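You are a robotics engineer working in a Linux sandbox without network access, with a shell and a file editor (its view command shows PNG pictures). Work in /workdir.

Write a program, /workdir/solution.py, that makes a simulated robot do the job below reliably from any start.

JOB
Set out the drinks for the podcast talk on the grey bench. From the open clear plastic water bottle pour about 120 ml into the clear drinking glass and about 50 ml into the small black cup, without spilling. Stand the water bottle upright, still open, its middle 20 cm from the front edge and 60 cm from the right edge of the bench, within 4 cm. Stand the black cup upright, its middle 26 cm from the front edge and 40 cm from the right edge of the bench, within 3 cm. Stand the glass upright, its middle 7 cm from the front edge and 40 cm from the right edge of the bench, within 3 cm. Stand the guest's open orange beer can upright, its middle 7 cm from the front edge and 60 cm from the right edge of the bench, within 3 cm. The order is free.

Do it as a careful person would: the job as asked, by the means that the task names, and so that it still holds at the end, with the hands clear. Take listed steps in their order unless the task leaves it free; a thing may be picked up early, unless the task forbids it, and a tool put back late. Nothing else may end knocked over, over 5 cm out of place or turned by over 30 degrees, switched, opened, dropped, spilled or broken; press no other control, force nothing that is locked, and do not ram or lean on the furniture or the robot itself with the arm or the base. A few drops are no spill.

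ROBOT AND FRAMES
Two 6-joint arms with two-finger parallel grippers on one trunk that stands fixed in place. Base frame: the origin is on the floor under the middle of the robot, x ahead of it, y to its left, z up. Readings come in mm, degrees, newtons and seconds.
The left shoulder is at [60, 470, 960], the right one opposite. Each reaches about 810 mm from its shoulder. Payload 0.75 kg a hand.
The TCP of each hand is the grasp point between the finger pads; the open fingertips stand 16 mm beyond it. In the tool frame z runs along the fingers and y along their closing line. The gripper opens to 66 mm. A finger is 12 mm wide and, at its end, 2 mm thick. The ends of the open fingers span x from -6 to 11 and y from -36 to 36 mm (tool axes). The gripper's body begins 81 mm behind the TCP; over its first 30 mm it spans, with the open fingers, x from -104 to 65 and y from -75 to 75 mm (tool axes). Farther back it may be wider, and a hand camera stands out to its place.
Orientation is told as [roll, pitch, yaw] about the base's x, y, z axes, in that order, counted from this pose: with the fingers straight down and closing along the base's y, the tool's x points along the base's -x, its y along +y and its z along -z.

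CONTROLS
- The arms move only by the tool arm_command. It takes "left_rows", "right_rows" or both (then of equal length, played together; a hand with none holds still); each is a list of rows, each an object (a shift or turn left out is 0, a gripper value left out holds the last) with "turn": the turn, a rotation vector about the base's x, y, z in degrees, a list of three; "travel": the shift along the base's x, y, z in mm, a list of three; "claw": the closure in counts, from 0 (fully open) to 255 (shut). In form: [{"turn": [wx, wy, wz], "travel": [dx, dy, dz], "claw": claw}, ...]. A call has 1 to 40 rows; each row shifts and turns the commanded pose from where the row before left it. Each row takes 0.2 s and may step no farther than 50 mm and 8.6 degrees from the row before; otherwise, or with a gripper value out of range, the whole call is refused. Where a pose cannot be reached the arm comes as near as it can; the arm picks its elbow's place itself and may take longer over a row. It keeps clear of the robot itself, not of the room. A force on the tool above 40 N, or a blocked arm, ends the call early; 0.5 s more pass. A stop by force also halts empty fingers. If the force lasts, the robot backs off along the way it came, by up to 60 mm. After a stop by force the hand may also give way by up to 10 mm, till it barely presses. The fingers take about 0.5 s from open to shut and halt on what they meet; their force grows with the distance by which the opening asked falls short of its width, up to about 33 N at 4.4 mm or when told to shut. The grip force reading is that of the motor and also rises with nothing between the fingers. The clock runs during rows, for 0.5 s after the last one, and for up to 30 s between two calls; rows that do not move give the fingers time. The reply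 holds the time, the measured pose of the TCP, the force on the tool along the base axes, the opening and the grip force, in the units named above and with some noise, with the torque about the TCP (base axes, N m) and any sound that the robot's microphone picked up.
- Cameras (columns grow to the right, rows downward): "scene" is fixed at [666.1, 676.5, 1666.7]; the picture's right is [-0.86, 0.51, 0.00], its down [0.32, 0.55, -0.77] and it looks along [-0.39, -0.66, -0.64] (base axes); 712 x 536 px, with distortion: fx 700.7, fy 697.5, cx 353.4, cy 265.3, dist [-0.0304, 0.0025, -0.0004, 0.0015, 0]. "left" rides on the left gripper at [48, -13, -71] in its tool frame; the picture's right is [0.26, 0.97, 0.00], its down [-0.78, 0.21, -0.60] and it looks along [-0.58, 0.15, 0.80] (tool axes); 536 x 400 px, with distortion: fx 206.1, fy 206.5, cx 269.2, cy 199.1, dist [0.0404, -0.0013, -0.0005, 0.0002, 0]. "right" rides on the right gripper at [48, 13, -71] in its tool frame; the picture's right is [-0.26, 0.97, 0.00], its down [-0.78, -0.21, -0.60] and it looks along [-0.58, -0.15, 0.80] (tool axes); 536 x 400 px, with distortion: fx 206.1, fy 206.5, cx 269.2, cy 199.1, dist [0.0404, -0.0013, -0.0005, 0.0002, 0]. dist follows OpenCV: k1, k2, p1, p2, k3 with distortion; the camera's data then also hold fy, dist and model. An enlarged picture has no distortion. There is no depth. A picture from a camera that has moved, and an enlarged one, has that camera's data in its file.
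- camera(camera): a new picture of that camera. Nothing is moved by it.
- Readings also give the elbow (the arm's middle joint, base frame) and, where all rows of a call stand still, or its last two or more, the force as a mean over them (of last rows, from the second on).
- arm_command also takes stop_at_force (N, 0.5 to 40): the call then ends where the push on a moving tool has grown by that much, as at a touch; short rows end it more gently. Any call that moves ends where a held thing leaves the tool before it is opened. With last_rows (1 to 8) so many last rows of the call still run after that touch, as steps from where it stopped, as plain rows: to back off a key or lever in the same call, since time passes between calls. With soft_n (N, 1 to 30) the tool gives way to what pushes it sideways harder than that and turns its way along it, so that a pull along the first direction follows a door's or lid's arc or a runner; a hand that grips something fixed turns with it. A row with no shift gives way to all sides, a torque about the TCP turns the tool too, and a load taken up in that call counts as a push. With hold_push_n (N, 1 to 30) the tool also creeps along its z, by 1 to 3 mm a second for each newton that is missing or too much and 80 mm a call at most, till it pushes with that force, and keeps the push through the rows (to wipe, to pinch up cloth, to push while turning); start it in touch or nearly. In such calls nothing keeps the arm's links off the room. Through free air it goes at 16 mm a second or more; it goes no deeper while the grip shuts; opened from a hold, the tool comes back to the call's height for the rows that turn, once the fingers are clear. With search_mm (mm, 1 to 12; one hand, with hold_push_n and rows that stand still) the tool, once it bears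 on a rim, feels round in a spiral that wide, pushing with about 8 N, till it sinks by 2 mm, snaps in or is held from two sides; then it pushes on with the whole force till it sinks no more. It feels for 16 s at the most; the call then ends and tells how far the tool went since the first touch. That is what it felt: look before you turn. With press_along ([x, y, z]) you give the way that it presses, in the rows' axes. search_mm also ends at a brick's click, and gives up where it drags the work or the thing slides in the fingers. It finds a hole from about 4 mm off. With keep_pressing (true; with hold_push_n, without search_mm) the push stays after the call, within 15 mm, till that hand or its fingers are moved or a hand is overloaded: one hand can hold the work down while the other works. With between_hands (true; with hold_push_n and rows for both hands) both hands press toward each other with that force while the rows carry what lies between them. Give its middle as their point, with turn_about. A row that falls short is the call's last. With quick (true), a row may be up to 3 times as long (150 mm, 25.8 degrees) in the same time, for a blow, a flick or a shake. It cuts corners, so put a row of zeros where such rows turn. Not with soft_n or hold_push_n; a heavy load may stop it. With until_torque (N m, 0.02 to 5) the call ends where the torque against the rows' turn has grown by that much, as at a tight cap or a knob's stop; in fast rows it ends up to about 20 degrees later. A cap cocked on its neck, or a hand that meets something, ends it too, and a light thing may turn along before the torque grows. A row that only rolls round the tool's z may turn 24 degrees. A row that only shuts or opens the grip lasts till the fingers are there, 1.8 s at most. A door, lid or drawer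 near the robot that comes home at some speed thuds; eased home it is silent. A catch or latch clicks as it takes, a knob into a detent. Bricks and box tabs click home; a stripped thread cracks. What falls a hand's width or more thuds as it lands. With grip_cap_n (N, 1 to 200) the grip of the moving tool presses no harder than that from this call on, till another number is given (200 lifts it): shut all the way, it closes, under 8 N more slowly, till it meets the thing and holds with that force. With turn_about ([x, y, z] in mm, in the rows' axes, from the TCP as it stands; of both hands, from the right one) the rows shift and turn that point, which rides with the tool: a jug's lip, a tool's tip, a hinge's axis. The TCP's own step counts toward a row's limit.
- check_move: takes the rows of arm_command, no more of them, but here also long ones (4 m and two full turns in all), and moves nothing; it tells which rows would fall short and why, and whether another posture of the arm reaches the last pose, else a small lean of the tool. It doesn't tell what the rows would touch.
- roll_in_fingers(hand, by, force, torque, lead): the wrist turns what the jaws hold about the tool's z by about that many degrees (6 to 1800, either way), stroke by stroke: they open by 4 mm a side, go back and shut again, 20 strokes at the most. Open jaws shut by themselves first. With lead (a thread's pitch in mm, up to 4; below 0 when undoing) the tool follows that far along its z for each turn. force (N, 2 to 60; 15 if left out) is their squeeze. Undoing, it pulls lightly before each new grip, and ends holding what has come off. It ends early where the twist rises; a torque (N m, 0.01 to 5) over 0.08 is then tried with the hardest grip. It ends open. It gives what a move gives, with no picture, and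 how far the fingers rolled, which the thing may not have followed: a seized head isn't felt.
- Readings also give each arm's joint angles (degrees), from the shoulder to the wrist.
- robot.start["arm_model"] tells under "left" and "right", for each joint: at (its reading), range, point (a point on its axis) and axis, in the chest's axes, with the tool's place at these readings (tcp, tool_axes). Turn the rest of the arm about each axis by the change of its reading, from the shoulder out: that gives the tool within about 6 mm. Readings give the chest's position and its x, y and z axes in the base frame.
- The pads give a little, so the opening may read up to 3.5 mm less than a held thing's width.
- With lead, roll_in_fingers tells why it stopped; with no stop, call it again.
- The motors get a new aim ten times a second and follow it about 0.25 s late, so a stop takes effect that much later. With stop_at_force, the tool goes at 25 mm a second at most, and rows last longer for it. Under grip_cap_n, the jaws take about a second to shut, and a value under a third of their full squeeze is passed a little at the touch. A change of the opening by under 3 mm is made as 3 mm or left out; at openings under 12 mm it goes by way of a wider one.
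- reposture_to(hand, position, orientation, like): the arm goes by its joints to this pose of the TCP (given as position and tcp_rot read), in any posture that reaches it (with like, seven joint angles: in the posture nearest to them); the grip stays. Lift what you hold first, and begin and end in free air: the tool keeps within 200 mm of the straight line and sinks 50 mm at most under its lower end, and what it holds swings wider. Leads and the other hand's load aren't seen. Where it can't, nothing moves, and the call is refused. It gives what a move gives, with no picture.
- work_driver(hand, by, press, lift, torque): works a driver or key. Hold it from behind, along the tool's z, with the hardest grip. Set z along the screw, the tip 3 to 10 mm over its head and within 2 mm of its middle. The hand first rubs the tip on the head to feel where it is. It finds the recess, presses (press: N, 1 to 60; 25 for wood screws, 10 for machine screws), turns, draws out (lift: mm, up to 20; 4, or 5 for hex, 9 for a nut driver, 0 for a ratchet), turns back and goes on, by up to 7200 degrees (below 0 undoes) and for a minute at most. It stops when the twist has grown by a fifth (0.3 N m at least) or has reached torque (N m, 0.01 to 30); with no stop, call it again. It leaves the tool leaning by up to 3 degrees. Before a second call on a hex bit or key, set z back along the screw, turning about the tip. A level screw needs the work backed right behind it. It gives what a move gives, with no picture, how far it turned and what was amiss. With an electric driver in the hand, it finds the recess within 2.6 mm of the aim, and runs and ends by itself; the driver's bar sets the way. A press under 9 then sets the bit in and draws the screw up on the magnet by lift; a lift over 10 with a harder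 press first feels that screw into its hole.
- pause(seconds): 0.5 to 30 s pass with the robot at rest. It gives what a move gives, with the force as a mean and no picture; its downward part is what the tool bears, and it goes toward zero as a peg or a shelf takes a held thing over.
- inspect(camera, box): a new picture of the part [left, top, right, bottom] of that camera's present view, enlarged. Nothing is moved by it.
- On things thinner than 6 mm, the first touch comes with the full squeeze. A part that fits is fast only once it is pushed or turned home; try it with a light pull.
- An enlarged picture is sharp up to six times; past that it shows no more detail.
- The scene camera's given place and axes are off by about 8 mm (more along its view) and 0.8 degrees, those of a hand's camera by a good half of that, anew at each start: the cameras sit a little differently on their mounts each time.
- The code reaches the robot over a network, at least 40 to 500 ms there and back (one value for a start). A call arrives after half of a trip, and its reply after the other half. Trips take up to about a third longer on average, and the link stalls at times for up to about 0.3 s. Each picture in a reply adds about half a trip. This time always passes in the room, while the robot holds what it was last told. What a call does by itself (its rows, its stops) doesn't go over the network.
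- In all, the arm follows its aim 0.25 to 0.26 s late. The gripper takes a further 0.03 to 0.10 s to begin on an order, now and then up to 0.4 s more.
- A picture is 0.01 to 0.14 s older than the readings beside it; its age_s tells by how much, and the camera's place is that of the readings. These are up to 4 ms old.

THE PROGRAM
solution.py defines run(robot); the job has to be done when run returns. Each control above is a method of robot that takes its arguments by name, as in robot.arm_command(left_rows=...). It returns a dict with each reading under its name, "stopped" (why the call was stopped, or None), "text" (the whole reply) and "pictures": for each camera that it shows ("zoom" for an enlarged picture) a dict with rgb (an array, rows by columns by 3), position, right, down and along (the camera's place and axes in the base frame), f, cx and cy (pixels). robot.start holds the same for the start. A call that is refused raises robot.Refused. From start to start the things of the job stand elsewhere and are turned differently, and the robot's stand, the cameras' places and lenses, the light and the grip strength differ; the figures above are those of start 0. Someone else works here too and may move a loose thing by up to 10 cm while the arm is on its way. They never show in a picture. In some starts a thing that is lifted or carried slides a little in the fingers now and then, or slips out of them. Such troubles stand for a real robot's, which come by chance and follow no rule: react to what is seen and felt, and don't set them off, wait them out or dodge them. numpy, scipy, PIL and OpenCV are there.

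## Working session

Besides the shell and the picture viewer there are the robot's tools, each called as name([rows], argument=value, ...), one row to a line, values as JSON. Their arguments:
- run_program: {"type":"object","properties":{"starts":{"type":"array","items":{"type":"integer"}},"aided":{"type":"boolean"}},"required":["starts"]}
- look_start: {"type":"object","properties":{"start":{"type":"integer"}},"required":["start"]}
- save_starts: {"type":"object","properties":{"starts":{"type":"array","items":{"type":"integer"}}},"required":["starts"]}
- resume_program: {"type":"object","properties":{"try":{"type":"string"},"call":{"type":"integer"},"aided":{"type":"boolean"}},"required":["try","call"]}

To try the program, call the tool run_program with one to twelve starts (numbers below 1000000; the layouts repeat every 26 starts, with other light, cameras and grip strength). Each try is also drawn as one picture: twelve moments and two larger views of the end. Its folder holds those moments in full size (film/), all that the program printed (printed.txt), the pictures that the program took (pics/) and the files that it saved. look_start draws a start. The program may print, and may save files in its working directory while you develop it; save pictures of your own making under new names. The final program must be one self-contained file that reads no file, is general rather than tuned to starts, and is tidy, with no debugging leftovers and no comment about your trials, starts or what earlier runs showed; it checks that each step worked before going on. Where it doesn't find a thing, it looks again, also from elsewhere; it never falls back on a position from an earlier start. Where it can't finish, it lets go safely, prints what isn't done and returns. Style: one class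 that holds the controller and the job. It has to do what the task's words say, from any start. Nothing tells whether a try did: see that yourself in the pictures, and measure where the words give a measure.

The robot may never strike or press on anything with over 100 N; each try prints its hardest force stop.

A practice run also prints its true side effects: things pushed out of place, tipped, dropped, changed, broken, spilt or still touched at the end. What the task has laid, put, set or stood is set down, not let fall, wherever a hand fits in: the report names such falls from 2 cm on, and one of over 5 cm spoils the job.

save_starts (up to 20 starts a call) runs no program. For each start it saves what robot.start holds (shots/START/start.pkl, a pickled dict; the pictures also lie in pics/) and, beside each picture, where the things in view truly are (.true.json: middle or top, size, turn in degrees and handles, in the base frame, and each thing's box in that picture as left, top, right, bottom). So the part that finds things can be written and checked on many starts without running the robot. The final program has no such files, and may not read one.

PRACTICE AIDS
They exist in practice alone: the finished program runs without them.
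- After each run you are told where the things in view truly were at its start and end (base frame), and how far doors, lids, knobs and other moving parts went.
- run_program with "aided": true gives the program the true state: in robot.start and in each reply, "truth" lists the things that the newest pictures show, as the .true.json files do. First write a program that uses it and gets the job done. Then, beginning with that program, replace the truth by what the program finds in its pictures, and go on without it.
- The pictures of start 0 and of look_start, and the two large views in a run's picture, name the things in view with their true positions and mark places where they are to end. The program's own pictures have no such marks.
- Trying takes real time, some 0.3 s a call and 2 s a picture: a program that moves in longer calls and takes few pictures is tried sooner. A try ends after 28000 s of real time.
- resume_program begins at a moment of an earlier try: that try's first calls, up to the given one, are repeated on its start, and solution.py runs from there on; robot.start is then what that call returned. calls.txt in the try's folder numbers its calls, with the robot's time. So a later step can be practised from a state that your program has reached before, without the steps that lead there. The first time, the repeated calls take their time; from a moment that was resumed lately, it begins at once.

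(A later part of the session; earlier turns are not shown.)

```bash
cd /workdir; cat src/50_plan* src/60_carry*
```

```text
    # ---------------------------------------------------------------- planning

    @staticmethod
    def balls(hand, q, opening=66):
        """Balls that cover an arm's fingers, hand and forearm."""
        elbow, wrist, tcp, axes = links(hand, q)
        finger = FINGER_BALLS + [0, opening / 2, 0, 0]
        local = np.vstack([finger, finger * [1, -1, 1, 1], HAND_BALLS])
        return np.vstack([np.c_[tcp + local[:, :3] @ axes.T, local[:, 3]],
                          np.linspace(np.r_[wrist, 42], np.r_[elbow, 42], 6)[1:]])

    def clearance(self, balls, ignore=(), boxes=KEEP_OUT):
        """The smallest gap between the balls and the things, the bench and what stands behind."""
        centres, radii = balls[:, :3] - self.corner, balls[:, 3]
        outside = np.maximum(boxes[:, :1] - centres, centres - boxes[:, 1:])
        gaps = [*(np.linalg.norm(np.maximum(outside, 0), axis=2) + np.minimum(outside.max(2), 0))]
        for name, place in self.at.items():
            if name not in ignore:
                aside = np.hypot(*(balls[:, :2] - place[:2]).T) - THINGS[name]["radius"]
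                above = centres[:, 2] - THINGS[name]["height"]
                gaps.append(np.hypot(aside.clip(0), above.clip(0)) + np.minimum(np.maximum(aside, above), 0))
        return (np.array(gaps) - radii).min()

    @staticmethod
    def apart(balls, others):
        return (np.linalg.norm(balls[:, None, :3] - others[:, :3], axis=2) - balls[:, None, 3] - others[:, 3]).min()

    def travel(self, hand, q):
        """Takes an empty hand to a posture, by way of drawn-in ones where the direct way is tight."""
        start = self.joints(hand)
        other = "left" if hand == "right" else "right"
        others = self.balls(other, self.joints(other))
        leave, arrive = np.r_[start[0], REST[1:3], start[3:]], np.r_[q[0], REST[1:3], q[3:]]

        def room(way):
            swept = np.vstack([self.balls(hand, a + (b - a) * share) for a, b in zip([start] + way, way)
                               for share in np.linspace(0.08, 1, 12)])
            return min(self.clearance(swept), self.apart(swept, others), 45) - 4 * len(way)

        for posture in max(([q], [leave, q], [arrive, q], [leave, arrive, q]), key=room):
            self.reposture(hand, posture)

    @staticmethod
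    def holding(hold, foot, azimuth, tip=np.zeros(3)):
        """Tool pose for a held thing with its foot at a place, tipped by a rotation vector."""
        frame = turn(tip) @ turn([0, 0, azimuth])
        return foot + frame @ hold["offset"], frame @ hold["axes"]

    def room_for(self, name, foot, tip=np.zeros(3), ignore=()):
        """The clearance of a thing itself, with its foot at a place."""
        spine = np.linspace(16, THINGS[name]["height"] - 20, 7)[:, None] * turn(tip)[:, 2]
        return self.clearance(np.c_[foot + spine, np.full(7, THINGS[name]["radius"])], [name, *ignore], KEEP_OUT[1:])

    def carrying(self, hold, foot, azimuth, tip=np.zeros(3), ignore=()):
        """The posture for a held thing's pose, and the clearance of the arm and the thing there."""
        name, hand = hold["name"], hold["hand"]
        q = inverse(hand, *self.holding(hold, foot, azimuth, tip), hold["branch"])
        if joint_room(q) < 4:
            return None, -np.inf
        arm = self.balls(hand, q, hold["widths"][1])
        return q, min(self.clearance(arm, [name]), self.room_for(name, foot, tip, ignore))

    def swung(self, hold, start, azimuth, foot):
        """The azimuth with which waist and wrist alone bring a far thing from start to a nearer foot.

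        None where the elbow is bent enough to draw the thing in, or where foot is no nearer.
        """
        hand = hold["hand"]
        q = self.carrying(hold, start + UP * LIFT, azimuth)[0]
        if q is None or q[2] >= hold["bend"]:
            return None
        wrist = links(hand, q)[1]
        arm, reach, before, after = (np.hypot(*side[:2]) for side in (
            wrist - SHOULDER[hand], start - wrist, start - SHOULDER[hand], foot - SHOULDER[hand]))
        if after > before:
            return None
        swing = np.degrees(np.arccos(np.clip((after ** 2 + reach ** 2 - arm ** 2) / (2 * after * reach), -1, 1)))
        side = np.sign(bearing(start - wrist) - bearing(start - SHOULDER[hand]))
        return azimuth + bearing(foot - SHOULDER[hand]) + side * swing - bearing(start - wrist)

    def stations(self, hold, foot, azimuth):
        """Tool places on the way in to a thing, the last one being the grasp, and the tool's axes."""
        place, axes = self.holding(hold, foot, azimuth)
        return [place - axes[:, 2] * back + UP * up for back, up in hold["stations"]] + [place], axes

    def merit(self, hold, foot, azimuth):
        """The clearance of the open hand's way in to a thing, and its joints' room."""
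        hand = hold["hand"]
        places, axes = self.stations(hold, foot, azimuth)
        way = [a + (b - a) * share for a, b in zip(places, places[1:]) for share in (0, 0.33, 0.67)] + places[-1:]
        postures = [inverse(hand, place, axes, hold["branch"]) for place in way]
        room = min(min(joint_room(q), np.inf if q is None else q[2] - 24) for q in postures)
        if room < 4 or np.abs(np.diff(postures, axis=0)).max() > 45:
            return -np.inf, room
        swept = np.vstack([self.balls(hand, q, hold["opening"]) for q in postures])
        return self.clearance(swept, [hold["name"]]), room

    def azimuths(self, hold, foot, least):
        """(score, azimuth) of the ways to stand the hand at a thing with at least that clearance, best first."""
        found = []
        for swing in range(-50, 51, 10):
            azimuth = bearing(foot - SHOULDER[hold["hand"]]) + hold["swing"] + swing
            clearance, room = self.merit(hold, foot, azimuth)
            if clearance >= least:
                stretch = max(hold["bend"] - self.carrying(hold, foot, azimuth)[0][2], 0)
                found.append((min(clearance, 25) + 0.6 * min(room, 12) - 0.08 * abs(swing) - 0.5 * stretch, azimuth))
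        return sorted(found, reverse=True)

    def route(self, hold, start, start_azimuth, end, end_azimuth, lift=LIFT):
        """Postures that carry a thing low over the bench and round the others; None if there's no way."""
        shoulder, cell = SHOULDER[hold["hand"]], 16.0
        swings = start_azimuth - bearing(start - shoulder), end_azimuth - bearing(end - shoulder)
        far = self.swung(hold, start, start_azimuth, end) is not None

        def distances(foot):
            return np.linalg.norm([foot - start, foot - end], axis=1) + 1e-6

        def posture(foot):
            azimuth = self.swung(hold, start, start_azimuth, foot) if far else None
            if azimuth is None:
                swing = swings[0] if far else np.average(swings, weights=1 / distances(foot))
                azimuth = bearing(foot - shoulder) + swing
            return self.carrying(hold, foot + UP * min(lift, LIFT + 2 * distances(foot).min()), azimuth)

        ends = np.array([posture(start)[1], posture(end)[1]])
        if (ends < [-15, 5]).any():
            return None
        lowest = np.minimum(self.corner + [45, 60, 0], start)
        queue, seen = [(0.0, 0.0, [(0, 0)])], {(0, 0): 0.0}
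        while queue:
            _, cost, path = heapq.heappop(queue)
            if np.linalg.norm(start[:2] + cell * np.array(path[-1]) - end[:2]) < 1.5 * cell:
                feet = np.vstack([start + cell * np.c_[path, np.zeros(len(path))], end])
                feet[1:-1] = (feet[:-2] + 2 * feet[1:-1] + feet[2:]) / 4
                postures = [posture(foot)[0] for foot in feet]
                sound = all(q is not None for q in postures) and np.abs(np.diff(postures, axis=0)).max() < 35
                return postures if sound else None
            for step in itertools.product((-1, 0, 1), repeat=2):
                near = (path[-1][0] + step[0], path[-1][1] + step[1])
                foot = start + cell * np.array([*near, 0])
                if near in seen or (foot < lowest).any():
                    continue
                q, seen[near] = posture(foot)
                if seen[near] >= min(10, *(ends - 2 + distances(foot) / 5)):
                    tightness = max(40 - seen[near], 0) / 8 + max(14 - joint_room(q), 0) / 3
                    price = cost + cell * np.hypot(*step) * (1 + tightness)
                    heapq.heappush(queue, (price + np.linalg.norm(foot - end), price, path + [near]))
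        return None

    def plan(self, name, goal, **limits):
        """A hold, and azimuths at both ends, with which a thing can be taken to goal; None if none."""
        grip = {**GRIPS[name], **limits}
        if self.room_for(name, goal) < 12:
            return None
        for hand in grip["hands"]:
            options = []
            for (rank, dip), offset in itertools.product(enumerate(grip["dips"]), grip["offsets"]):
                hold = {**grip, "name": name, "hand": hand, "offset": np.array(offset, float), "axes": pointing(0, dip)}
                starts = self.azimuths(hold, self.at[name], 4)[:3]
                ends = self.azimuths(hold, goal, 12)[:2] if starts else []
                for score, first in starts:
                    last = self.swung(hold, self.at[name], first, goal)
                    if last is None:
                        options += [(score + end[0] - 3 * rank, hold, first, end[1]) for end in ends]
                    elif self.merit(hold, goal, last)[0] >= 12:
                        options.append((score - 3 * rank - 30, hold, first, last))
            for _, hold, first, last in sorted(options, key=lambda option: -option[0])[:6]:
                if self.route(hold, self.at[name], first, goal, last) is not None:
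                    return hold, first, last
        return None

    def pouring_plan(self, name, goal):
        """Like plan, but with a hold that is good for pouring, and an elbow free to draw the thing in."""
        plan = self.plan(name, goal, hands=["right"], dips=GRIPS[name]["dips"][:1])
        return plan if plan and self.swung(plan[0], self.at[name], plan[1], goal) is None else None

    def goal(self, name):
        return self.corner + [*GOALS[name][:2], 0]

    def would_plan(self, planner, name, other, spot):
        """Whether a planner would get a thing to its goal with the other on a spot, or gone if that is None."""
        actual = self.at
        self.at = {key: place for key, place in {**actual, other: spot}.items() if place is not None}
        plan = planner(name, self.goal(name))
        self.at = actual
        return plan is not None

    def next_move(self, names, planner):
        """The thing to move next, and where to, so that a planner gets one of names to its goal; None if none."""
        for name in names:
            if planner(name, self.goal(name)):
                return name, self.goal(name)
        pairs = sorted(itertools.product(THINGS, names),
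                       key=lambda pair: (pair[0] not in names, pair[0] == pair[1], GRIPS[pair[0]]["load"]))
        for other, name in pairs:
            if other != name and not self.would_plan(planner, name, other, None):
                continue
            taken = [place for key, place in self.at.items() if key != other] + [self.goal(name)] * (other != name)
            nearest = sorted(self.corner + SPARE_SPOTS, key=lambda spot: np.linalg.norm(spot - self.at[other]))
            free = [spot for spot in [self.goal(other)] + nearest if np.linalg.norm(spot - taken, axis=1).min() > 105]
            for spot in free[:25]:
                if self.plan(other, spot) and self.would_plan(planner, name, other, spot):
                    return other, spot
        return None

    # ---------------------------------------------------------------- carrying

    def holds(self):
        """Whether the jaws still stand as they do on the held thing."""
        narrowest, widest = self.hold["widths"]
        return narrowest < self.opening(self.hold["hand"]) < widest

    def foot(self):
        """Where the held thing's foot is over the bench, and the hand's azimuth."""
        place, axes = self.pose(self.hold["hand"])
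        frame = axes @ self.hold["axes"].T
        return np.r_[(place - frame @ self.hold["offset"])[:2], BENCH], bearing(frame[:, 0])

    def note_label(self, hand, azimuth):
        """A view of the standing bottle between the open jaws, and the bottle's pose in it."""
        view, place, frames = self.photograph(hand), self.at["bottle"], turn([0, 0, azimuth])[None]
        shift = self.fit(view, "bottle", lambda shifts: (place + shifts, frames), [3, 2, 2.5])
        return view, np.array([place if shift is None else place + shift]), frames

    def fit_hold(self):
        """Sees by its label how a held bottle has slid, swayed and spun in the jaws, and corrects the hold."""
        hold = self.hold
        if "label" not in hold:
            return
        tcp, tool = self.pose(hold["hand"])

        def poses(changes):
            sway, spin = (Rotation.from_euler(axis, changes[:, [k]], degrees=True).as_matrix()
                          for axis, k in (("y", 3), ("z", 4)))
            frames = tool @ hold["axes"].T @ sway
            return tcp - np.einsum("nij,nj->ni", frames, hold["offset"] + changes[:, :3]), frames @ spin

        change = self.fit(self.photograph(hold["hand"]), "bottle", poses, [6, 0.8, 18, 4, 6], hold["label"])
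        if change is not None:
            self.hold = {**hold, "offset": hold["offset"] + change[:3], "axes": turn([0, -change[3], 0]) @ hold["axes"]}

    def sits_well(self):
        """Whether the bottle still sits in the jaws near enough as it was taken to pour with it."""
        slide = self.hold["offset"] - GRIPS["bottle"]["offsets"][0]
        sway = turn_vector(self.hold["axes"] @ pointing(0, GRIPS["bottle"]["dips"][0]).T)
        return np.abs(slide).max() < 24 and np.linalg.norm(sway) < 14

    def pick(self, hold, azimuth):
        """Looks, grips a thing and lifts it a little. False, with the hand clear again, if that failed."""
        name, hand, expected = hold["name"], hold["hand"], dict(self.at)
        places, axes = self.stations(hold, self.at[name], azimuth)
        self.look_out("left" if hand == "right" else "right")
        self.travel(hand, inverse(hand, places[0], axes, hold["branch"]))
        unseen = self.refresh()
        if name in unseen or any(np.linalg.norm(self.at[key] - expected[key]) > 15 for key in expected):
            return False

        place = self.watch(hand, name, 20)[1] if self.move(hand, places[1], axes, step=25, within=4) else None
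        if place is None:
            self.move(hand, places[0], axes)
            return False

        self.at[name] = place = np.r_[place[:2], BENCH]
        places, axes = self.stations(hold, place, azimuth)
        arrived = (self.move(hand, places[2], axes, step=15, within=1.0, width=hold["opening"])
                   and self.watch(hand, name, 11)[1] is not None and self.move(hand, places[3], axes, step=5))
        if not arrived:
            self.withdraw(hold, places[3])
            return False

        self.hold = {**hold, "offset": np.r_[hold["offset"][:2], self.pose(hand)[0][2] - BENCH]}
        if name == "bottle":
            self.hold["label"] = self.note_label(hand, azimuth)
        del self.at[name]
        self.grip(hand, 0)
        if self.holds():
            self.load[hand] = hold["load"]
            if self.move(hand, *self.holding(self.hold, place + UP * LIFT, azimuth), step=5, within=4) and self.holds():
                return True
        self.put_down()
        return False

    def transport(self, end, azimuth):
        """Carries the held thing low to over a place. False if there's no way or it didn't get there."""
        self.fit_hold()
        hold, hand = self.hold, self.hold["hand"]
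        ends = *self.foot(), end, azimuth
        postures = self.route(hold, *ends) or self.route(hold, *ends, lift=3 * LIFT)
        if postures is None or not self.follow(hand, postures) or not self.holds():
            return False
        self.fit_hold()
        return self.move(hand, *self.holding(self.hold, end + UP * LIFT, azimuth), step=8, within=3) and self.holds()

    def put_down(self):
        """Sets down what is held where it is, opens, and draws the hand back."""
        hold, hand = self.hold, self.hold["hand"]
        foot, azimuth = self.foot()
        if self.holds():
            self.move(hand, *self.holding(hold, foot + UP * 12, azimuth), step=4)
            self.touching = True
            self.move(hand, *self.holding(hold, foot - UP * 3, azimuth), step=3)
            self.touching = False
        self.load[hand] = 0.0
        self.grip(hand, hold["opening"])
        self.hold, self.at[hold["name"]] = None, foot
        self.withdraw(hold, self.pose(hand)[0])

    def withdraw(self, hold, grasp):
        """Draws the open hand back from where it grasped, the way it came in."""
        hand, axes = hold["hand"], self.pose(hold["hand"])[1]
        far, near, over = (grasp - axes[:, 2] * back + UP * up for back, up in hold["stations"])
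        self.move(hand, over, axes, step=6)
        self.move(hand, near, axes, step=15)
        self.move(hand, far, axes, step=25, width=66)

    def carry(self, name, goal):
        """One attempt at taking a thing to a place; the things are looked for afterwards."""
        hold, first, last = self.plan(name, goal)
        if self.pick(hold, first):
            self.transport(goal, last)
            self.put_down()
        self.look_round()

    def misplaced(self, names):
        """Those that stand too far from their goals. A filled vessel is left alone for as long as it may be."""
        return [name for name in names if np.linalg.norm(self.at[name] - self.goal(name))
                > (0.75 if self.poured.get(name) else 0.55) * GOALS[name][2]]

    def arrange(self, names):
        """Stands things on their goals, moving aside what is in the way."""
        for _ in range(10):
            move = self.next_move(self.misplaced(names), self.plan) if self.misplaced(names) else None
            if move is None:
                break
            self.carry(*move)
        if self.misplaced(names):
            raise RuntimeError(f"the {' and the '.join(self.misplaced(names))} can't be placed")
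```

```bash
cd /workdir; cat src/70_pour* src/80_job* src/99*; cat dev/dbg.py
```

```text
    # ----------------------------------------------------------------- pouring

    def tipped(self, name, stance, tilt):
        """The bottle's foot, azimuth and tip for a tilt on the way from beside a vessel to over it."""
        azimuth, toward = stance[0], heading(sum(stance))
        tip = np.cross(UP, toward) * tilt
        cosine, sine = max(np.cos(np.radians(tilt)), 0), np.sin(np.radians(tilt))
        height = max(74, THINGS[name]["height"] + 16 + 45 * cosine, LIFT + 212.5 * cosine + 16 * sine)
        lip = self.at[name] + UP * height - toward * np.interp(tilt, [0, 40], [114, -2])
        return lip - turn(tip) @ (UP * 212.5 + toward * 10.8), azimuth, tip

    def stances(self, hold, name):
        """The (azimuth, turn from it to the vessel) from which the bottle can pour into a vessel, best first."""
        found = []
        for swing, side in itertools.product(range(-30, 36, 5), (80, 75, 70, 65, 85)):
            stance = bearing(self.at[name] - SHOULDER["right"]) + swing, side
            postures, clearances = zip(*(self.carrying(hold, *self.tipped(name, stance, tilt), ignore=[name])
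                                         for tilt in range(0, 99, 7)))
            if min(clearances) >= 8 and np.abs(np.diff(postures, axis=0)).max() < 25:
                room = min(*clearances, 20) + 0.5 * min(*map(joint_room, postures), 20)
                found.append((room - 0.1 * abs(swing) - 0.02 * (side - 75) ** 2, stance))
        return [stance for _, stance in sorted(found, reverse=True)]

    def vantage(self, name, stance):
        """A posture from which the left camera sees the water in a vessel, clear of the pouring arm."""
        busy = np.vstack([self.balls("right", self.carrying(self.hold, *self.tipped(name, stance, tilt))[0])
                          for tilt in range(0, 99, 14)])
        target, options = self.at[name] + UP * 0.8 * THINGS[name]["height"], []
        for (rank, elevation), distance, aside, roll, branch in itertools.product(
                enumerate(WATER[name]["elevations"]), range(260, 521, 40),
                (0, -15, 15), (0, -60, 60, -120, 120), (1, -1)):
            ray = heading(bearing(SHOULDER["left"] - target) + aside) + UP * np.tan(np.radians(elevation))
            eye = target + unit(ray) * distance
            q = inverse("left", *self.looking("left", eye, target, roll, 27), branch)
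            if joint_room(q) > 10 and q[2] > 35:
                balls, sightline = self.balls("left", q), np.linspace(np.r_[target, 40], np.r_[eye, 10], 12)
                room = min(self.clearance(balls), self.apart(balls, busy) - 30)
                if room > 25 and self.clearance(sightline, [name], KEEP_OUT[1:]) > 0:
                    strain = np.abs(q[3:] - REST[3:]).sum()
                    options.append((min(room, 50) - 10 * rank - distance / 10 - strain / 20, q))
        if not options:
            raise RuntimeError(f"there is no place from which to watch the {name}")
        return max(options, key=lambda option: option[0])[1]

    def water_edge(self, view, name, place):
        """Heights in a vessel, and how strongly the far edge of a water surface shows at each."""
        bore = BORES[name]
        heights = np.arange(bore[0][0], bore[0][1], 0.25)
        outward = np.array([heading(bearing(place - view["place"]) + angle) for angle in range(-50, 51)])
        wall = place + np.interp(heights, *bore)[:, None, None] * outward + heights[:, None, None] * UP
        tint = np.log(view["image"].astype(np.float32) + 4) @ np.float32(WATER[name]["tint"])
        unrolled = cv2.blur(self.sample(tint, project(view, wall)), (9, 1))
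        kernel = np.r_[np.ones(6), 0, -np.ones(6)][:, None] / 6
        steps = cv2.filter2D(unrolled, -1, kernel, borderType=cv2.BORDER_REPLICATE)
        if name == "cup":
            at_rim = wall - place + (view["place"] - wall) * (
                (place[2] + bore[0][1] - wall[..., 2:]) / (view["place"][2] - wall[..., 2:]))
            steps[(np.hypot(at_rim[..., 0], at_rim[..., 1]) > bore[1][1] - 3.5) & (at_rim @ outward[50] < 0)] = np.nan
        steps[(np.isfinite(steps).sum(1) < 30) | (heights > bore[0][1] - 3)] = 0
        return heights, np.nanpercentile(steps, 35, axis=1)

    def tilt(self, stance):
        """How far the held bottle is tipped towards the vessel."""
        axis = self.pose("right")[1] @ self.hold["axes"][2]
        return np.degrees(np.arctan2(axis @ heading(sum(stance)), axis[2]))

    def tip_to(self, name, stance, tilt):
        """Tips the bottle, easing off towards the end. False if that can't be done, or it was stopped or lost."""
        way = tilt - self.tilt(stance)
        short = np.r_[0, np.cumsum(np.minimum(0.3 + 0.12 * np.arange(60), 3))]
        tilts = tilt - np.sign(way) * short[short <= abs(way)][::-1]
        postures = [self.carrying(self.hold, *self.tipped(name, stance, angle))[0] for angle in tilts]
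        return all(q is not None for q in postures) and self.follow("right", postures) and self.holds()

    def gauge(self, name, background, sip):
        """What a vessel holds after a sip, read once its water has come to rest; None if the vessel is gone."""
        had, readings = self.poured[name], []
        for _ in range(5):
            self.state = self.robot.pause(seconds=1.5)
            view, place = self.watch("left", name, 25)
            if place is None:
                return None
            heights, steps = self.water_edge(view, name, place)
            contents = np.array([content(name, height) for height in heights])
            steps = (steps - background) * (contents > had - 15) * (contents < had + 90)
            if steps.max() > WATER[name]["step"]:
                readings.append(contents[steps.argmax()])
            elif had < 10 and not readings:
                return had
            if len(readings) > 1 and abs(readings[-1] - readings[-2]) < 3:
                return np.mean(readings[-2:])
        return np.median(readings) if readings else had + sip

    def dose(self, name, stance):
        """Pours sip by sip, tipping the bottle back after each, until a vessel has its drink.

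        brink is what the bottle retains at the tilt where it begins to drip. Since the water
        is slow to run out, a sip needs more tilt than its volume alone would ask for.
        """
        tilts = np.arange(55.0, 103.0)
        retention = np.array([retained(tilt) for tilt in tilts])
        for tilt in (0, np.interp(-90 - self.brink, -retention, tilts)):
            if not self.tip_to(name, stance, tilt):
                return
            view, place = self.watch("left", name, 25)
            if place is None:
                return
            across = unit(np.cross(UP, place - view["place"]))
            self.at[name] = self.at[name] + across * (across @ (place - self.at[name]))
        background = self.water_edge(view, name, place)[1].clip(0, None) * (self.poured[name] == 0)
        self.brink += 30
        while name in self.unserved():
            self.fit_hold()
            if not self.sits_well():
                return
            if self.brink < retention[-1] + 5:
                raise RuntimeError("the bottle is empty")
            sip = np.clip(0.6 * (DRINKS[name] - self.poured[name]), 4, WATER[name]["sip"])
            if not self.tip_to(name, stance, np.interp(1.7 * sip - self.brink, -retention, tilts)):
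                return
            self.state = self.robot.pause(seconds=1.5)
            tilt = self.tilt(stance)
            if not self.tip_to(name, stance, tilt - 3.5):
                return
            poured = self.gauge(name, background, sip)
            if poured is None:
                return
            self.brink = retained(tilt) + 0.7 * max(poured - self.poured[name], 0)
            self.poured[name] = poured

    def pour(self, name):
        """Takes the held bottle to a vessel, pours, and rights it again. False if that was cut short."""
        hold = self.hold
        ways = [(self.tipped(name, stance, 0)[0] - UP * LIFT, stance) for stance in self.stances(hold, name)[:8]]
        if not ways:
            return False
        beside, stance = next((way for way in ways if self.route(hold, *self.foot(), way[0], way[1][0])), ways[0])
        if not self.transport(beside, stance[0]) or not self.sits_well():
            return False
        self.travel("left", self.vantage(name, stance))
        try:
            self.dose(name, stance)
        finally:
            if self.holds() and not self.tip_to(name, stance, 0):
                self.hold = hold
                self.tip_to(name, stance, 0)
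        self.look_out("left")
        if name in self.unserved():
            self.refresh()
        return name not in self.unserved() and self.holds()

    def unserved(self):
        return [name for name in DRINKS if self.poured[name] < DRINKS[name] - WATER[name]["short"]]

    def serve(self):
        """One attempt at fetching the bottle, pouring what is still wanted and standing it on its place."""
        goal = self.goal("bottle")
        for _ in range(5):
            plan = self.pouring_plan("bottle", goal)
            if plan:
                break
            move = self.next_move(["bottle"], self.pouring_plan) or self.next_move(["bottle"], self.plan)
            if move is None:
                break
            self.carry(*move)
        if plan is None:
            raise RuntimeError("there is no clear way to fetch the bottle")
        hold, first, last = plan
        if self.pick(hold, first):
            for name in self.unserved():
                if not self.pour(name):
                    break
            if self.holds():
                self.transport(goal, last)
            self.put_down()
        self.look_round()

    # ----------------------------------------------------------------- the job

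    def work(self):
        """Places the empty vessels, pours into them where they stand, and then places bottle and can."""
        self.survey()
        self.look_round()
        for _ in range(5):
            if self.unserved():
                self.arrange(["cup", "glass"])
                self.serve()
        self.arrange(["bottle"])
        self.arrange(list(THINGS))

    def let_go(self):
        """Sets down whatever is held, and lifts both hands clear and open."""
        try:
            if self.hold is not None:
                self.put_down()
            for hand in SHOULDER if self.corner is not None else ():
                self.look_out(hand)
                self.grip(hand, 66)
        except (RuntimeError, self.robot.Refused) as trouble:
            print(f"While letting go: {trouble}.")

    def undone(self):
        """What is still to do, in words."""
        astray = [name for name in THINGS if name not in self.at or self.misplaced([name])]
        return ([f"the {name} has {self.poured[name]:.0f} of its {DRINKS[name]:.0f} ml" for name in self.unserved()]
                + [f"the {name} isn't on its place" for name in astray])

    def run(self):
        for _ in range(4):
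            try:
                self.work()
                break
            except (RuntimeError, self.robot.Refused) as trouble:
                print(f"Interrupted: {trouble}.")
                self.let_go()
            if self.hold is not None:
                break
        if self.undone():
            print(f"Not done: {'; '.join(self.undone())}.")
        else:
            print(f"Done: {self.poured['glass']:.0f} ml in the glass, {self.poured['cup']:.0f} ml in the cup.")


def run(robot):
    DrinksJob(robot).run()

import pickle
np.set_printoptions(suppress=True,linewidth=200,precision=1)
_LOG=[]
def lp(*a): _LOG.append(' '.join(str(np.round(x,2) if isinstance(x,(float,np.floating)) else x) for x in a))
NAMES={'bottle':'water bottle','glass':'glass','cup':'mixing cup','can':'open beer can'}
CAL={10:dict(right=[5.6,1.8,-2,-.5,0,.2,-.4,-.1,.5,1.7,-1.4,1.5],left=[-3.3,.8,-5.2,.3,.3,0,1.1,-.2,0,-2.9,-.7,.5]),
     4:dict(right=[-.9,-.6,2.5,.1,-.1,-.2,.6,-.1,-.2,-1.8,-1.6,-1.5],left=[-1.9,-2.3,7,.4,-.2,.2,0,-.3,.3,-.2,.7,2.8])}
class Spy:
    def __init__(s,r): s.r=r; s.truth={}; s.n=0; s.Refused=r.Refused; s.start=r.start; s.take(r.start)
    def take(s,x):
        for t in x.get('truth') or []: s.truth[t['name']]=t
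        if 'time_s' in x: s.t=x['time_s']
        return x
    def __getattr__(s,k):
        def f(**a):
            s.n+=1; x=s.take(getattr(s.r,k)(**a))
            if x.get('stopped'): lp('STOPPED',s.n,x['stopped'])
            for l in x['text'].split('\n'):
                if any(w in l for w in('sound','reach','short','slip','left the','heard')): lp('TEXT',s.n,l[:200])
            return x
        return f
class Dbg(DrinksJob):
    def __init__(s,robot):
        super().__init__(Spy(robot)); s.views=[]; s.tag=''
    def restore(s,run):
        c=pickle.load(open(f'/workdir/runs/{run}/cal.pkl','rb')); s.joint_error,s.mount_error=c['je'],c['me']; s.corner=c.get('corner'); s.at=c.get('at',{})
        s.robot.start=dict(s.robot.start,pictures={c:s.robot.camera(camera=c)['pictures'][c] for c in('left','right','scene')})
        for h in SHOULDER: s.command[h]=s.read_joints(h)
    def cal(s,k):
        for h in SHOULDER: s.mount_error[h]=np.array(CAL[k][h][:6],float); s.joint_error[h]=np.array(CAL[k][h][6:],float)
    def photograph(s,camera,box=None):
        v=super().photograph(camera,box); v['tag']=s.tag; v['box']=box; v['call']=s.robot.n; v['truth']=dict(s.robot.truth); v['t']=s.robot.t
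        v['tool']={h:s.pose(h) for h in SHOULDER}; v['width']={h:s.opening(h) for h in SHOULDER}; s.views.append(v)
        for o in s.views[:-(30 if s.tag=='survey' and len(s.views)<20 else 4)]:
            for k in [k for k in o if not isinstance(k,str) or k=='colours']: del o[k]
        return v
    def move(s,hand,place,axes,*a,**k):
        n=s.robot.n; r=super().move(hand,place,axes,*a,**k); p,R=s.pose(hand)
        lp(f'#{s.robot.n} t{s.robot.t} move',hand[0],s.robot.n-n,place,'miss',p-place,turn_vector(R@axes.T),'q',s.joints(hand).round(0),'w',s.opening(hand),'F%d'%np.linalg.norm(s.state[hand+'_wrist_force'])); return r
    def grip(s,hand,width):
        r=super().grip(hand,width); lp(f'#{s.robot.n} grip',hand[0],width,'->',s.opening(hand),s.state[hand+'_grip_force'],s.pose(hand)[0]); return r
    def search(s,views,name,middle,reach,*a,**k):
        p,sc=super().search(views,name,middle,reach,*a,**k); t=s.robot.truth.get(NAMES[name])
        lp(f'   search {name} v{len(s.views)-1} n{len(views)} r{np.max(reach)}',p[:2],'%.2f'%sc,'err',(p[:2]-t['centre'][:2]) if t else None); return p,sc
    def find_bench(s,views):
        c=super().find_bench(views); t=s.robot.truth.get('face towel'); lp('bench',c,np.array(t['centre'][:2])-[231,174] if t else None); return c
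    def calibrate(s,views):
        k=super().calibrate(views); lp('calib',k,s.joint_error,s.mount_error); return k
    def pick(s,hold,az):
        s.tag='pick '+hold['name']; lp('PICK',hold['name'],hold['offset'],'dip',np.degrees(np.arcsin(-hold['axes'][2,2])),'az',az); r=super().pick(hold,az); lp('PICKED',r); s.tr(hold['name']); s.tag='after '+hold['name']; return r
    def transport(s,end,az):
        r=super().transport(end,az); lp('TRANSPORTED',r,end); s.tr(s.hold['name']); return r
    def put_down(s):
        n=s.hold['name']; super().put_down(); lp('PUT',n,s.at[n]); s.tr(n)
    def reposture(s,hand,q):
        super().reposture(hand,q); lp(f'#{s.robot.n} t{s.robot.t} repost',hand[0],q.round(0),'miss',s.joints(hand)-q)
    def note_label(s,h,az):
        t=s.tag; s.tag='label'; r=super().note_label(h,az); s.tag=t; T=s.robot.truth.get(NAMES['bottle']); lp('LABEL v',len(s.views)-1,r[1][0]-s.at['bottle'],'off',(s.pose(h)[0]-r[1][0])@r[2][0],'err',r[1][0]+UP*106-T['centre'] if T else None); return r
    def fit_hold(s):
        if 'label' not in s.hold: return
        t=s.tag; s.tag='fit'; super().fit_hold(); s.tag=t; h=s.hold; p,R=s.pose(h['hand']); F=R@h['axes'].T; T=s.robot.truth.get(NAMES[h['name']]); H=THINGS[h['name']]['height']
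        lp('   fit','v',len(s.views)-1,'off',h['offset'],'lean',turn_vector(h['axes']@pointing(0,10).T),'mid err',(p+F@(UP*H/2-h['offset'])-T['centre']) if T else None,'tilt %.1f'%np.degrees(np.arccos(F[2,2])),T and T['tilt'])
    def tip_to(s,name,st,t):
        r=super().tip_to(name,st,t); p,R=s.pose('right'); F=R@s.hold['axes'].T; lip=p+F@(UP*212.5-s.hold['offset']); lip=lip+turn(s.tipped(name,st,t)[2])@heading(sum(st))*10.8-s.at[name]
        lp(f'#{s.robot.n} t{s.robot.t} tip',name,'%.1f -> %.1f'%(t,s.tilt(st)),r,'lip',np.array([lip@heading(sum(st)),lip@heading(sum(st)+90),lip[2]]),'poured %.0f'%s.poured[name],'R %.0f brink %.0f'%(retained(s.tilt(st)),s.brink),'w',s.opening('right')); return r
    def water_edge(s,v,n,p):
        h,S=super().water_edge(v,n,p); k=S.argmax(); v['vessel']=(n,p); lp('   water v',len(s.views)-1,'h %.2f step %.3f second %.3f ml %.0f'%(h[k],S[k],S[np.abs(h-h[k])>3].max(),content(n,h[k]))); return h,S
    def watch(s,h,n,l):
        t=s.tag; s.tag=f'watch{l} '+n; r=super().watch(h,n,l); s.tag=t
        T=s.robot.truth.get(NAMES[n]); lp('WATCH' if l<22 else '   watch',l,n,'v',len(s.views)-1,None if r[1] is None else r[1]-s.at[n],'err',r[1]-np.r_[T['centre'][:2],BENCH] if T and r[1] is not None else None)
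        return r
    def vantage(s,n,st):
        q=super().vantage(n,st); lp('POUR',n,'stance',np.array(st),'swing %.0f'%(st[0]-bearing(s.at[n]-SHOULDER['right'])),'vantage',q); return q
    def txy(s,n): return np.r_[s.robot.truth[NAMES[n]]['centre'][:2],BENCH]
    def tr(s,n):
        t=s.robot.truth.get(NAMES[n])
        if t: lp('   truth',n,t['centre'],'tilt',t['tilt'],'yaw',t['yaw'],t['foot_top_z'])
    def save(s):
        pickle.dump([{k:x for k,x in v.items() if isinstance(k,str) and k!='colours'} for v in s.views],open('views.pkl','wb')); open('log.txt','w').write('\n'.join(_LOG)+'\n')
        pickle.dump(dict(je=s.joint_error,me=s.mount_error,corner=s.corner,at=s.at,hold=s.hold and {k:v for k,v in s.hold.items() if k!='label'},poured=s.poured),open('cal.pkl','wb'))
def run(robot):
    d=Dbg(robot)
    try: body(d)
    except Exception:
        import traceback; lp(traceback.format_exc()); print(traceback.format_exc()[-600:])
    finally: d.save()
```

```bash
cd /workdir; cat src/40_find*; cat dev/rep.py dev/final.sh dev/x.sh
```

```text
    # ---------------------------------------------------------- finding things

    @staticmethod
    def colours(view):
        """Maps, from 0 to 1, of the colours by which the things are known."""
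        if "colours" not in view:
            image = cv2.GaussianBlur(view["image"].astype(np.float32), (0, 0), 0.6)
            red, green, blue = np.log(image + 4).transpose(2, 0, 1)
            warm, cool = red - green, blue - green
            warm, cool = warm - np.median(warm), cool - np.median(cool)
            view["colours"] = {name: np.clip(share, 0, 1).astype(np.float32) for name, share in {
                "orange": np.minimum(warm - 0.25, -cool) * 4,
                "yellow": np.minimum(-cool - 0.15, 0.55 - warm) * 3,
                "green": np.minimum(-warm - 0.08, -cool - 0.03) * 5,
                "dark": (np.percentile(green, 70) - green - 0.3) * 3 - np.abs(warm) * 3}.items()}
        return view["colours"]

    @staticmethod
    def edges(view, blur):
        """Edge strength and direction (as a doubled angle) per pixel, whatever the contrast."""
        if ("edges", blur) not in view:
            image = cv2.GaussianBlur(np.sqrt(view["image"].astype(np.float32) + 2), (0, 0), 0.5 + blur / 4)
            gx, gy = cv2.Scharr(image, -1, 1, 0), cv2.Scharr(image, -1, 0, 1)
            tensor = np.dstack([(gx * gx - gy * gy).sum(2), 2 * (gx * gy).sum(2), (gx * gx + gy * gy).sum(2)])
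            tensor = cv2.GaussianBlur(tensor, (0, 0), blur)
            usual = cv2.GaussianBlur(tensor[..., 2], (0, 0), 2 * blur + 1) + 3 * np.median(tensor[..., 2])
            view["edges", blur] = tensor[..., :2] / np.sqrt(usual * (usual + tensor[..., 2]))[..., None]
        return view["edges", blur]

    @staticmethod
    def sample(layer, pixels):
        """Values of a picture layer at an array of rows of pixels; zero outside."""
        return np.concatenate([cv2.remap(layer, part.astype(np.float32), None, cv2.INTER_LINEAR)
                               for part in np.array_split(pixels, len(pixels) // 30000 + 1)])

    def along_edges(self, view, points, tangents, blur):
        """How well the view's edges bear out a line at these points, and which points are in view."""
        pixels = project(view, points)
        way = project(view, points + tangents) - pixels
        doubled = np.stack([way[..., 1] ** 2 - way[..., 0] ** 2, -2 * way[..., 0] * way[..., 1]], -1)
        doubled /= np.linalg.norm(doubled, axis=-1, keepdims=True) + 1e-9
        seen = self.sample(self.unhidden(view), pixels)
        return (self.sample(self.edges(view, blur), pixels) * doubled).sum(-1) * seen, seen

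    def likeness(self, view, name, places, slack, frames=np.eye(3)):
        """How much the view speaks for the thing at each place (turned by frames), and how much of it is in view."""
        thing, places, to_base = THINGS[name], places[:, None], np.swapaxes(frames, -1, -2)
        offset = (view["place"] - places) @ frames * [1, 1, 0]
        near, distance = unit(offset), np.linalg.norm(offset, axis=-1, keepdims=True)
        side = np.cross(UP, near)

        def surface(radius, height, angle):
            outward = near * np.cos(angle) + side * np.sin(angle)
            return places + (outward * radius + UP * height) @ to_base, np.cross(UP, outward) @ to_base

        lines = [surface(radius, height, np.radians(np.linspace(-span, span, span // 12, endpoint=span < 170))[:, None])
                 for radius, height, span in thing["rims"]]
        radius, height = np.linspace(*thing["wall"], 6).T[..., None]
        for sign in (-1, 1):
            points = surface(radius, height, sign * np.arccos(np.minimum(radius / distance, 1)))[0]
            lines.append((points, unit(points[:, -1:] - points[:, :1]) + 0 * points))
        scale = view["focal"][0] / np.linalg.norm(view["place"] - lines[0][0].mean((0, 1)))
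        blur = float(np.clip(round(slack * scale * 2) / 2, 1, 6))
        match, seen = self.along_edges(view, *(np.concatenate(part, 1) for part in zip(*lines)), blur)
        score, shown = match.mean(1), seen.mean(1)
        for colour, radius, lowest, highest, span in thing["paint"]:
            height = np.resize([lowest, highest, (lowest + highest) / 2], 9)[:, None]
            pixels = project(view, surface(radius, height, np.radians(np.linspace(-span, span, 9))[:, None])[0])
            paint = (self.sample(self.colours(view)[colour], pixels) - 0.4) * self.sample(self.unhidden(view), pixels)
            score = score + 0.3 * paint.mean(1) / len(thing["paint"])
        return score, shown

    def search(self, views, name, middle, reach):
        """The likeliest free place of a thing within reach of middle, and its score per view that shows it."""
        def best(middle, reach, step, count):
            xs, ys = (np.arange(-half, half + 0.01, step) for half in np.broadcast_to(reach, 2))
            places = middle + np.stack(np.meshgrid(xs, ys, [0.0]), -1).reshape(-1, 3)
            score, shown = np.hstack([
                np.sum([self.likeness(view, name, part, max(step / 2, 1.5)) for view in views], 0)
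                for part in np.array_split(places, len(places) // 2000 + 1)])
            grid = score - 0.5 * THINGS[name]["sure"] * shown
            for other, place in self.at.items():
                grid[(other != name) & (np.linalg.norm(places - place, axis=1) < 55)] = -9
            grid = grid.reshape(len(ys), len(xs)).astype(np.float32)
            peaks = np.flatnonzero(grid == cv2.dilate(grid, np.ones((7, 7))))
            return [(grid.flat[k], places[k], score[k] / max(shown[k], 0.6))
                    for k in peaks[np.argsort(-grid.flat[peaks])[:count]]]

        found = max((best(peak[1], 5, 1.0, 1)[0] for peak in best(middle, reach, 4.0, 4)), key=lambda peak: peak[0])
        return best(found[1], 1.0, 0.2, 1)[0][1:]

    def find_bench(self, views):
        """The bench's front right corner, from the straight edges at the height of its top; None if unclear."""
        def support(xs, ys, way):
            points = np.stack(np.broadcast_arrays(xs, ys, BENCH), -1)
            return sum(self.along_edges(view, points, way, 1.0)[0].mean(1) for view in views)

        xs, ys = np.arange(150.0, 450.0), np.arange(-950.0, -450.0)
        front = support(xs[:, None], np.linspace(-500, 300, 80), [0, 1, 0])
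        along = xs[front.argmax()] + np.r_[np.linspace(5, 70, 40), np.linspace(80, 400, 25)]
        right = support(along, ys[:, None], [1, 0, 0])
        if min(front.max(), right.max()) < 1.5:
            return None
        return np.array([xs[front.argmax()], ys[right.argmax()], BENCH])

    def align(self, view):
        """Shifts the scene camera, whose place the calibration fixes least, till it sees the things where they are."""
        found = {name: self.search([view], name, place, 24) for name, place in self.at.items()}
        shifts = [self.at[name] - place for name, (place, score) in found.items() if score > THINGS[name]["sure"]]
        if shifts:
            self.mount_error["scene"][:3] += np.median(shifts, 0)

    def survey(self):
        """Looks the bench over, calibrates arms and cameras by those views, and finds the bench and the things."""
        views = []
        for shift in ([0] * 6, [6, 3, -3, 8, -6, -30], [-6, 3, -3, -8, 6, 30]):
            for hand, postures in SURVEY.items():
                for posture in postures:
                    self.reposture(hand, np.add(posture, shift, dtype=float))
                    views.append(self.photograph(hand))
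                self.reposture(hand, REST)
            views.append(self.photograph("scene"))
            views = views[-27:]
            self.at = {}
            self.corner = self.find_bench(views) if self.calibrate(views) > 150 else None
            if self.corner is None:
                continue
            for name in ("can", "cup", "bottle", "glass"):
                place, score = self.search(views, name, self.corner + [210, 650, 0], (200, 400))
                if score > 0.6 * THINGS[name]["sure"]:
                    self.at[name] = place
            if len(self.at) == len(THINGS):
                self.align(views[-1])
                return
        missing = ["bench"] if self.corner is None else [name for name in THINGS if name not in self.at]
        raise RuntimeError(f"the {' and the '.join(missing)} can't be found")

    def imprint(self, view, places, frames, slack):
        """What a view shows on the bottle's label, as a unit vector for each pose of the bottle."""
        red = np.log(view["image"][..., 0].astype(np.float32) + 8)
        detail = cv2.GaussianBlur(red, (0, 0), 2.5 * slack) - cv2.GaussianBlur(red, (0, 0), 7.5 * slack + 4)
        values = self.sample(np.tanh(6 * detail), project(view, places[:, None] + LABEL @ np.swapaxes(frames, 1, 2)))
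        return unit(values - values.mean(1, keepdims=True))

    def fit(self, view, name, poses, spread, label=None):
        """Changes of about that spread with which poses(changes) matches a view best; None if nothing does.

        label, an earlier view of the bottle with its pose there, has the label's print matched as well.
        """
        chance, sure = np.random.default_rng(0), THINGS[name]["sure"]
        changes = chance.normal(size=(4000, len(spread)))
        for slack in (2.0, 1.2, 0.8, 0.5, 0.4, 0.4):
            places, frames = poses(changes * spread)
            score, shown = self.likeness(view, name, places, slack, frames)
            if label:
                score += self.imprint(view, places, frames, slack) @ self.imprint(*label, slack)[0]
            ranks = np.argsort(0.01 * (changes ** 2).sum(1) + 0.5 * sure * shown - score)[:100]
            leaders = changes[ranks]
            first, second, third = leaders[chance.integers(100, size=(3, 2000))]
            changes = np.vstack([leaders, first + (second - third) * chance.uniform(0, 0.7, (2000, 1))])
        return leaders[0] * spread if score[ranks[0]] > 0.8 * sure * max(shown[ranks[0]], 0.6) else None

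    def watch(self, hand, name, leeway):
        """A hand camera's close view of a thing, and where its foot is in that view; None if not within leeway."""
        height, expected = THINGS[name]["height"], self.at[name]
        view = self.enlarge(hand, expected + UP * 0.55 * height, 0.32 * height + 44)
        shift = self.fit(view, name, lambda shifts: (expected + shifts, np.eye(3)), [10, 10, 5])
        return view, expected + shift if shift is not None and np.hypot(*shift[:2]) < leeway else None

    def look_out(self, hand, aside=0.0):
        """Holds a hand high and drawn in, its camera towards the things."""
        waist = bearing(self.corner + [170, 540, 0] - SHOULDER[hand]) + aside
        self.travel(hand, np.r_[waist, REST[1:]])

    def refresh(self):
        """Looks with all free cameras where the things stand now; returns the names of those that weren't seen."""
        views = [self.enlarge(camera, self.corner + [190, 580, 60], 330) for camera in ("left", "right", "scene")
                 if self.hold is None or self.hold["hand"] != camera]
        unseen = []
        for name, last in list(self.at.items()):
            place, score = self.search(views, name, last, 8)
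            strayed = np.abs(place - last).max() > 11
            if strayed or score < 1.3 * THINGS[name]["sure"]:
                elsewhere, better = self.search(views, name, last, 130)
                if better > score + (0 if strayed else 0.1):
                    place, score = elsewhere, better
            if score > THINGS[name]["sure"]:
                self.at[name] = place
            else:
                unseen.append(name)
        return unseen

    def look_round(self):
        """Finds all things anew, from several sides if need be."""
        unseen = set(self.at)
        for aside in (0, -20, 20):
            for hand in SHOULDER:
                self.look_out(hand, aside)
            unseen &= set(self.refresh())
            if not unseen:
                return
        self.survey()
"""short report of dbg runs"""
import sys,glob,re
for f in sorted(glob.glob(f'/workdir/runs/{sys.argv[1]}*/log.txt')):
    print('=====',f.split('/')[-2]); L=open(f).read().split('\n'); out=''
    for i,l in enumerate(L):
        if l.startswith(('STOPPED','TEXT','Trace')): out+='\n  !! '+l[:170]+'\n'
        elif l.startswith('calib'): out+=l[:10]+' '
        elif l.startswith('PICK '): out+='\n'+re.sub(r'\s+',' ',l)[5:]+' '
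        elif l.startswith(('PICKED','TRANSP')): out+=l.split()[0][0]+l.split()[1][0]+' '
        elif ' grip ' in l and ' 0 ->' in l: out+='w'+l.split()[5]+' '
        elif l.startswith('   truth'): out+='t'+l.split('tilt ')[1].split()[0]+' '
        elif l.startswith('PUT'):
            m=re.findall(r'-?\d+\.?\d*',l); t=re.findall(r'-?\d+\.?\d*',L[i+1]); out+='PUT(%+.0f,%+.0f) '%(float(t[0])-float(m[0]),float(t[1])-float(m[1]))
        elif l.startswith('POUR'): out+='\n  '+l.split()[1]+': '
        elif ' tip ' in l and 'water' not in l:
            if i+1<len(L) and i+2<len(L) and ' tip ' in L[i+1]: out+=' | '+l.split('-> ')[1].split()[0]+':'
        elif l.startswith('   water'): p=l.split(); out+=' %s(%s)'%(p[-1],p[6].lstrip('0')[:4])
    print(out)
#!/bin/sh
cd /workdir; cat $(ls src/*.py | grep -v 99_) dev/dbg.py > dev/core.py; cat src/*.py | cat -s > /tmp/f.py
python3 - <<'P'
import re
s=''.join(open(f).read() for f in sorted(__import__('glob').glob('/workdir/src/*.py')))
s=re.sub(r'\n\n\n+(    )',r'\n\n\1',s); open('/workdir/solution.py','w').write(s)
P
python3 -m py_compile solution.py && md5sum solution.py && wc -l solution.py
#!/bin/sh
# experiment build: src parts (without the tail) + dbg + dev/$1.py
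cd /workdir; cat $(ls src/*.py | grep -v 99_) dev/dbg.py > dev/core.py; cat dev/core.py dev/$1.py > solution.py; python3 -m py_compile solution.py
```

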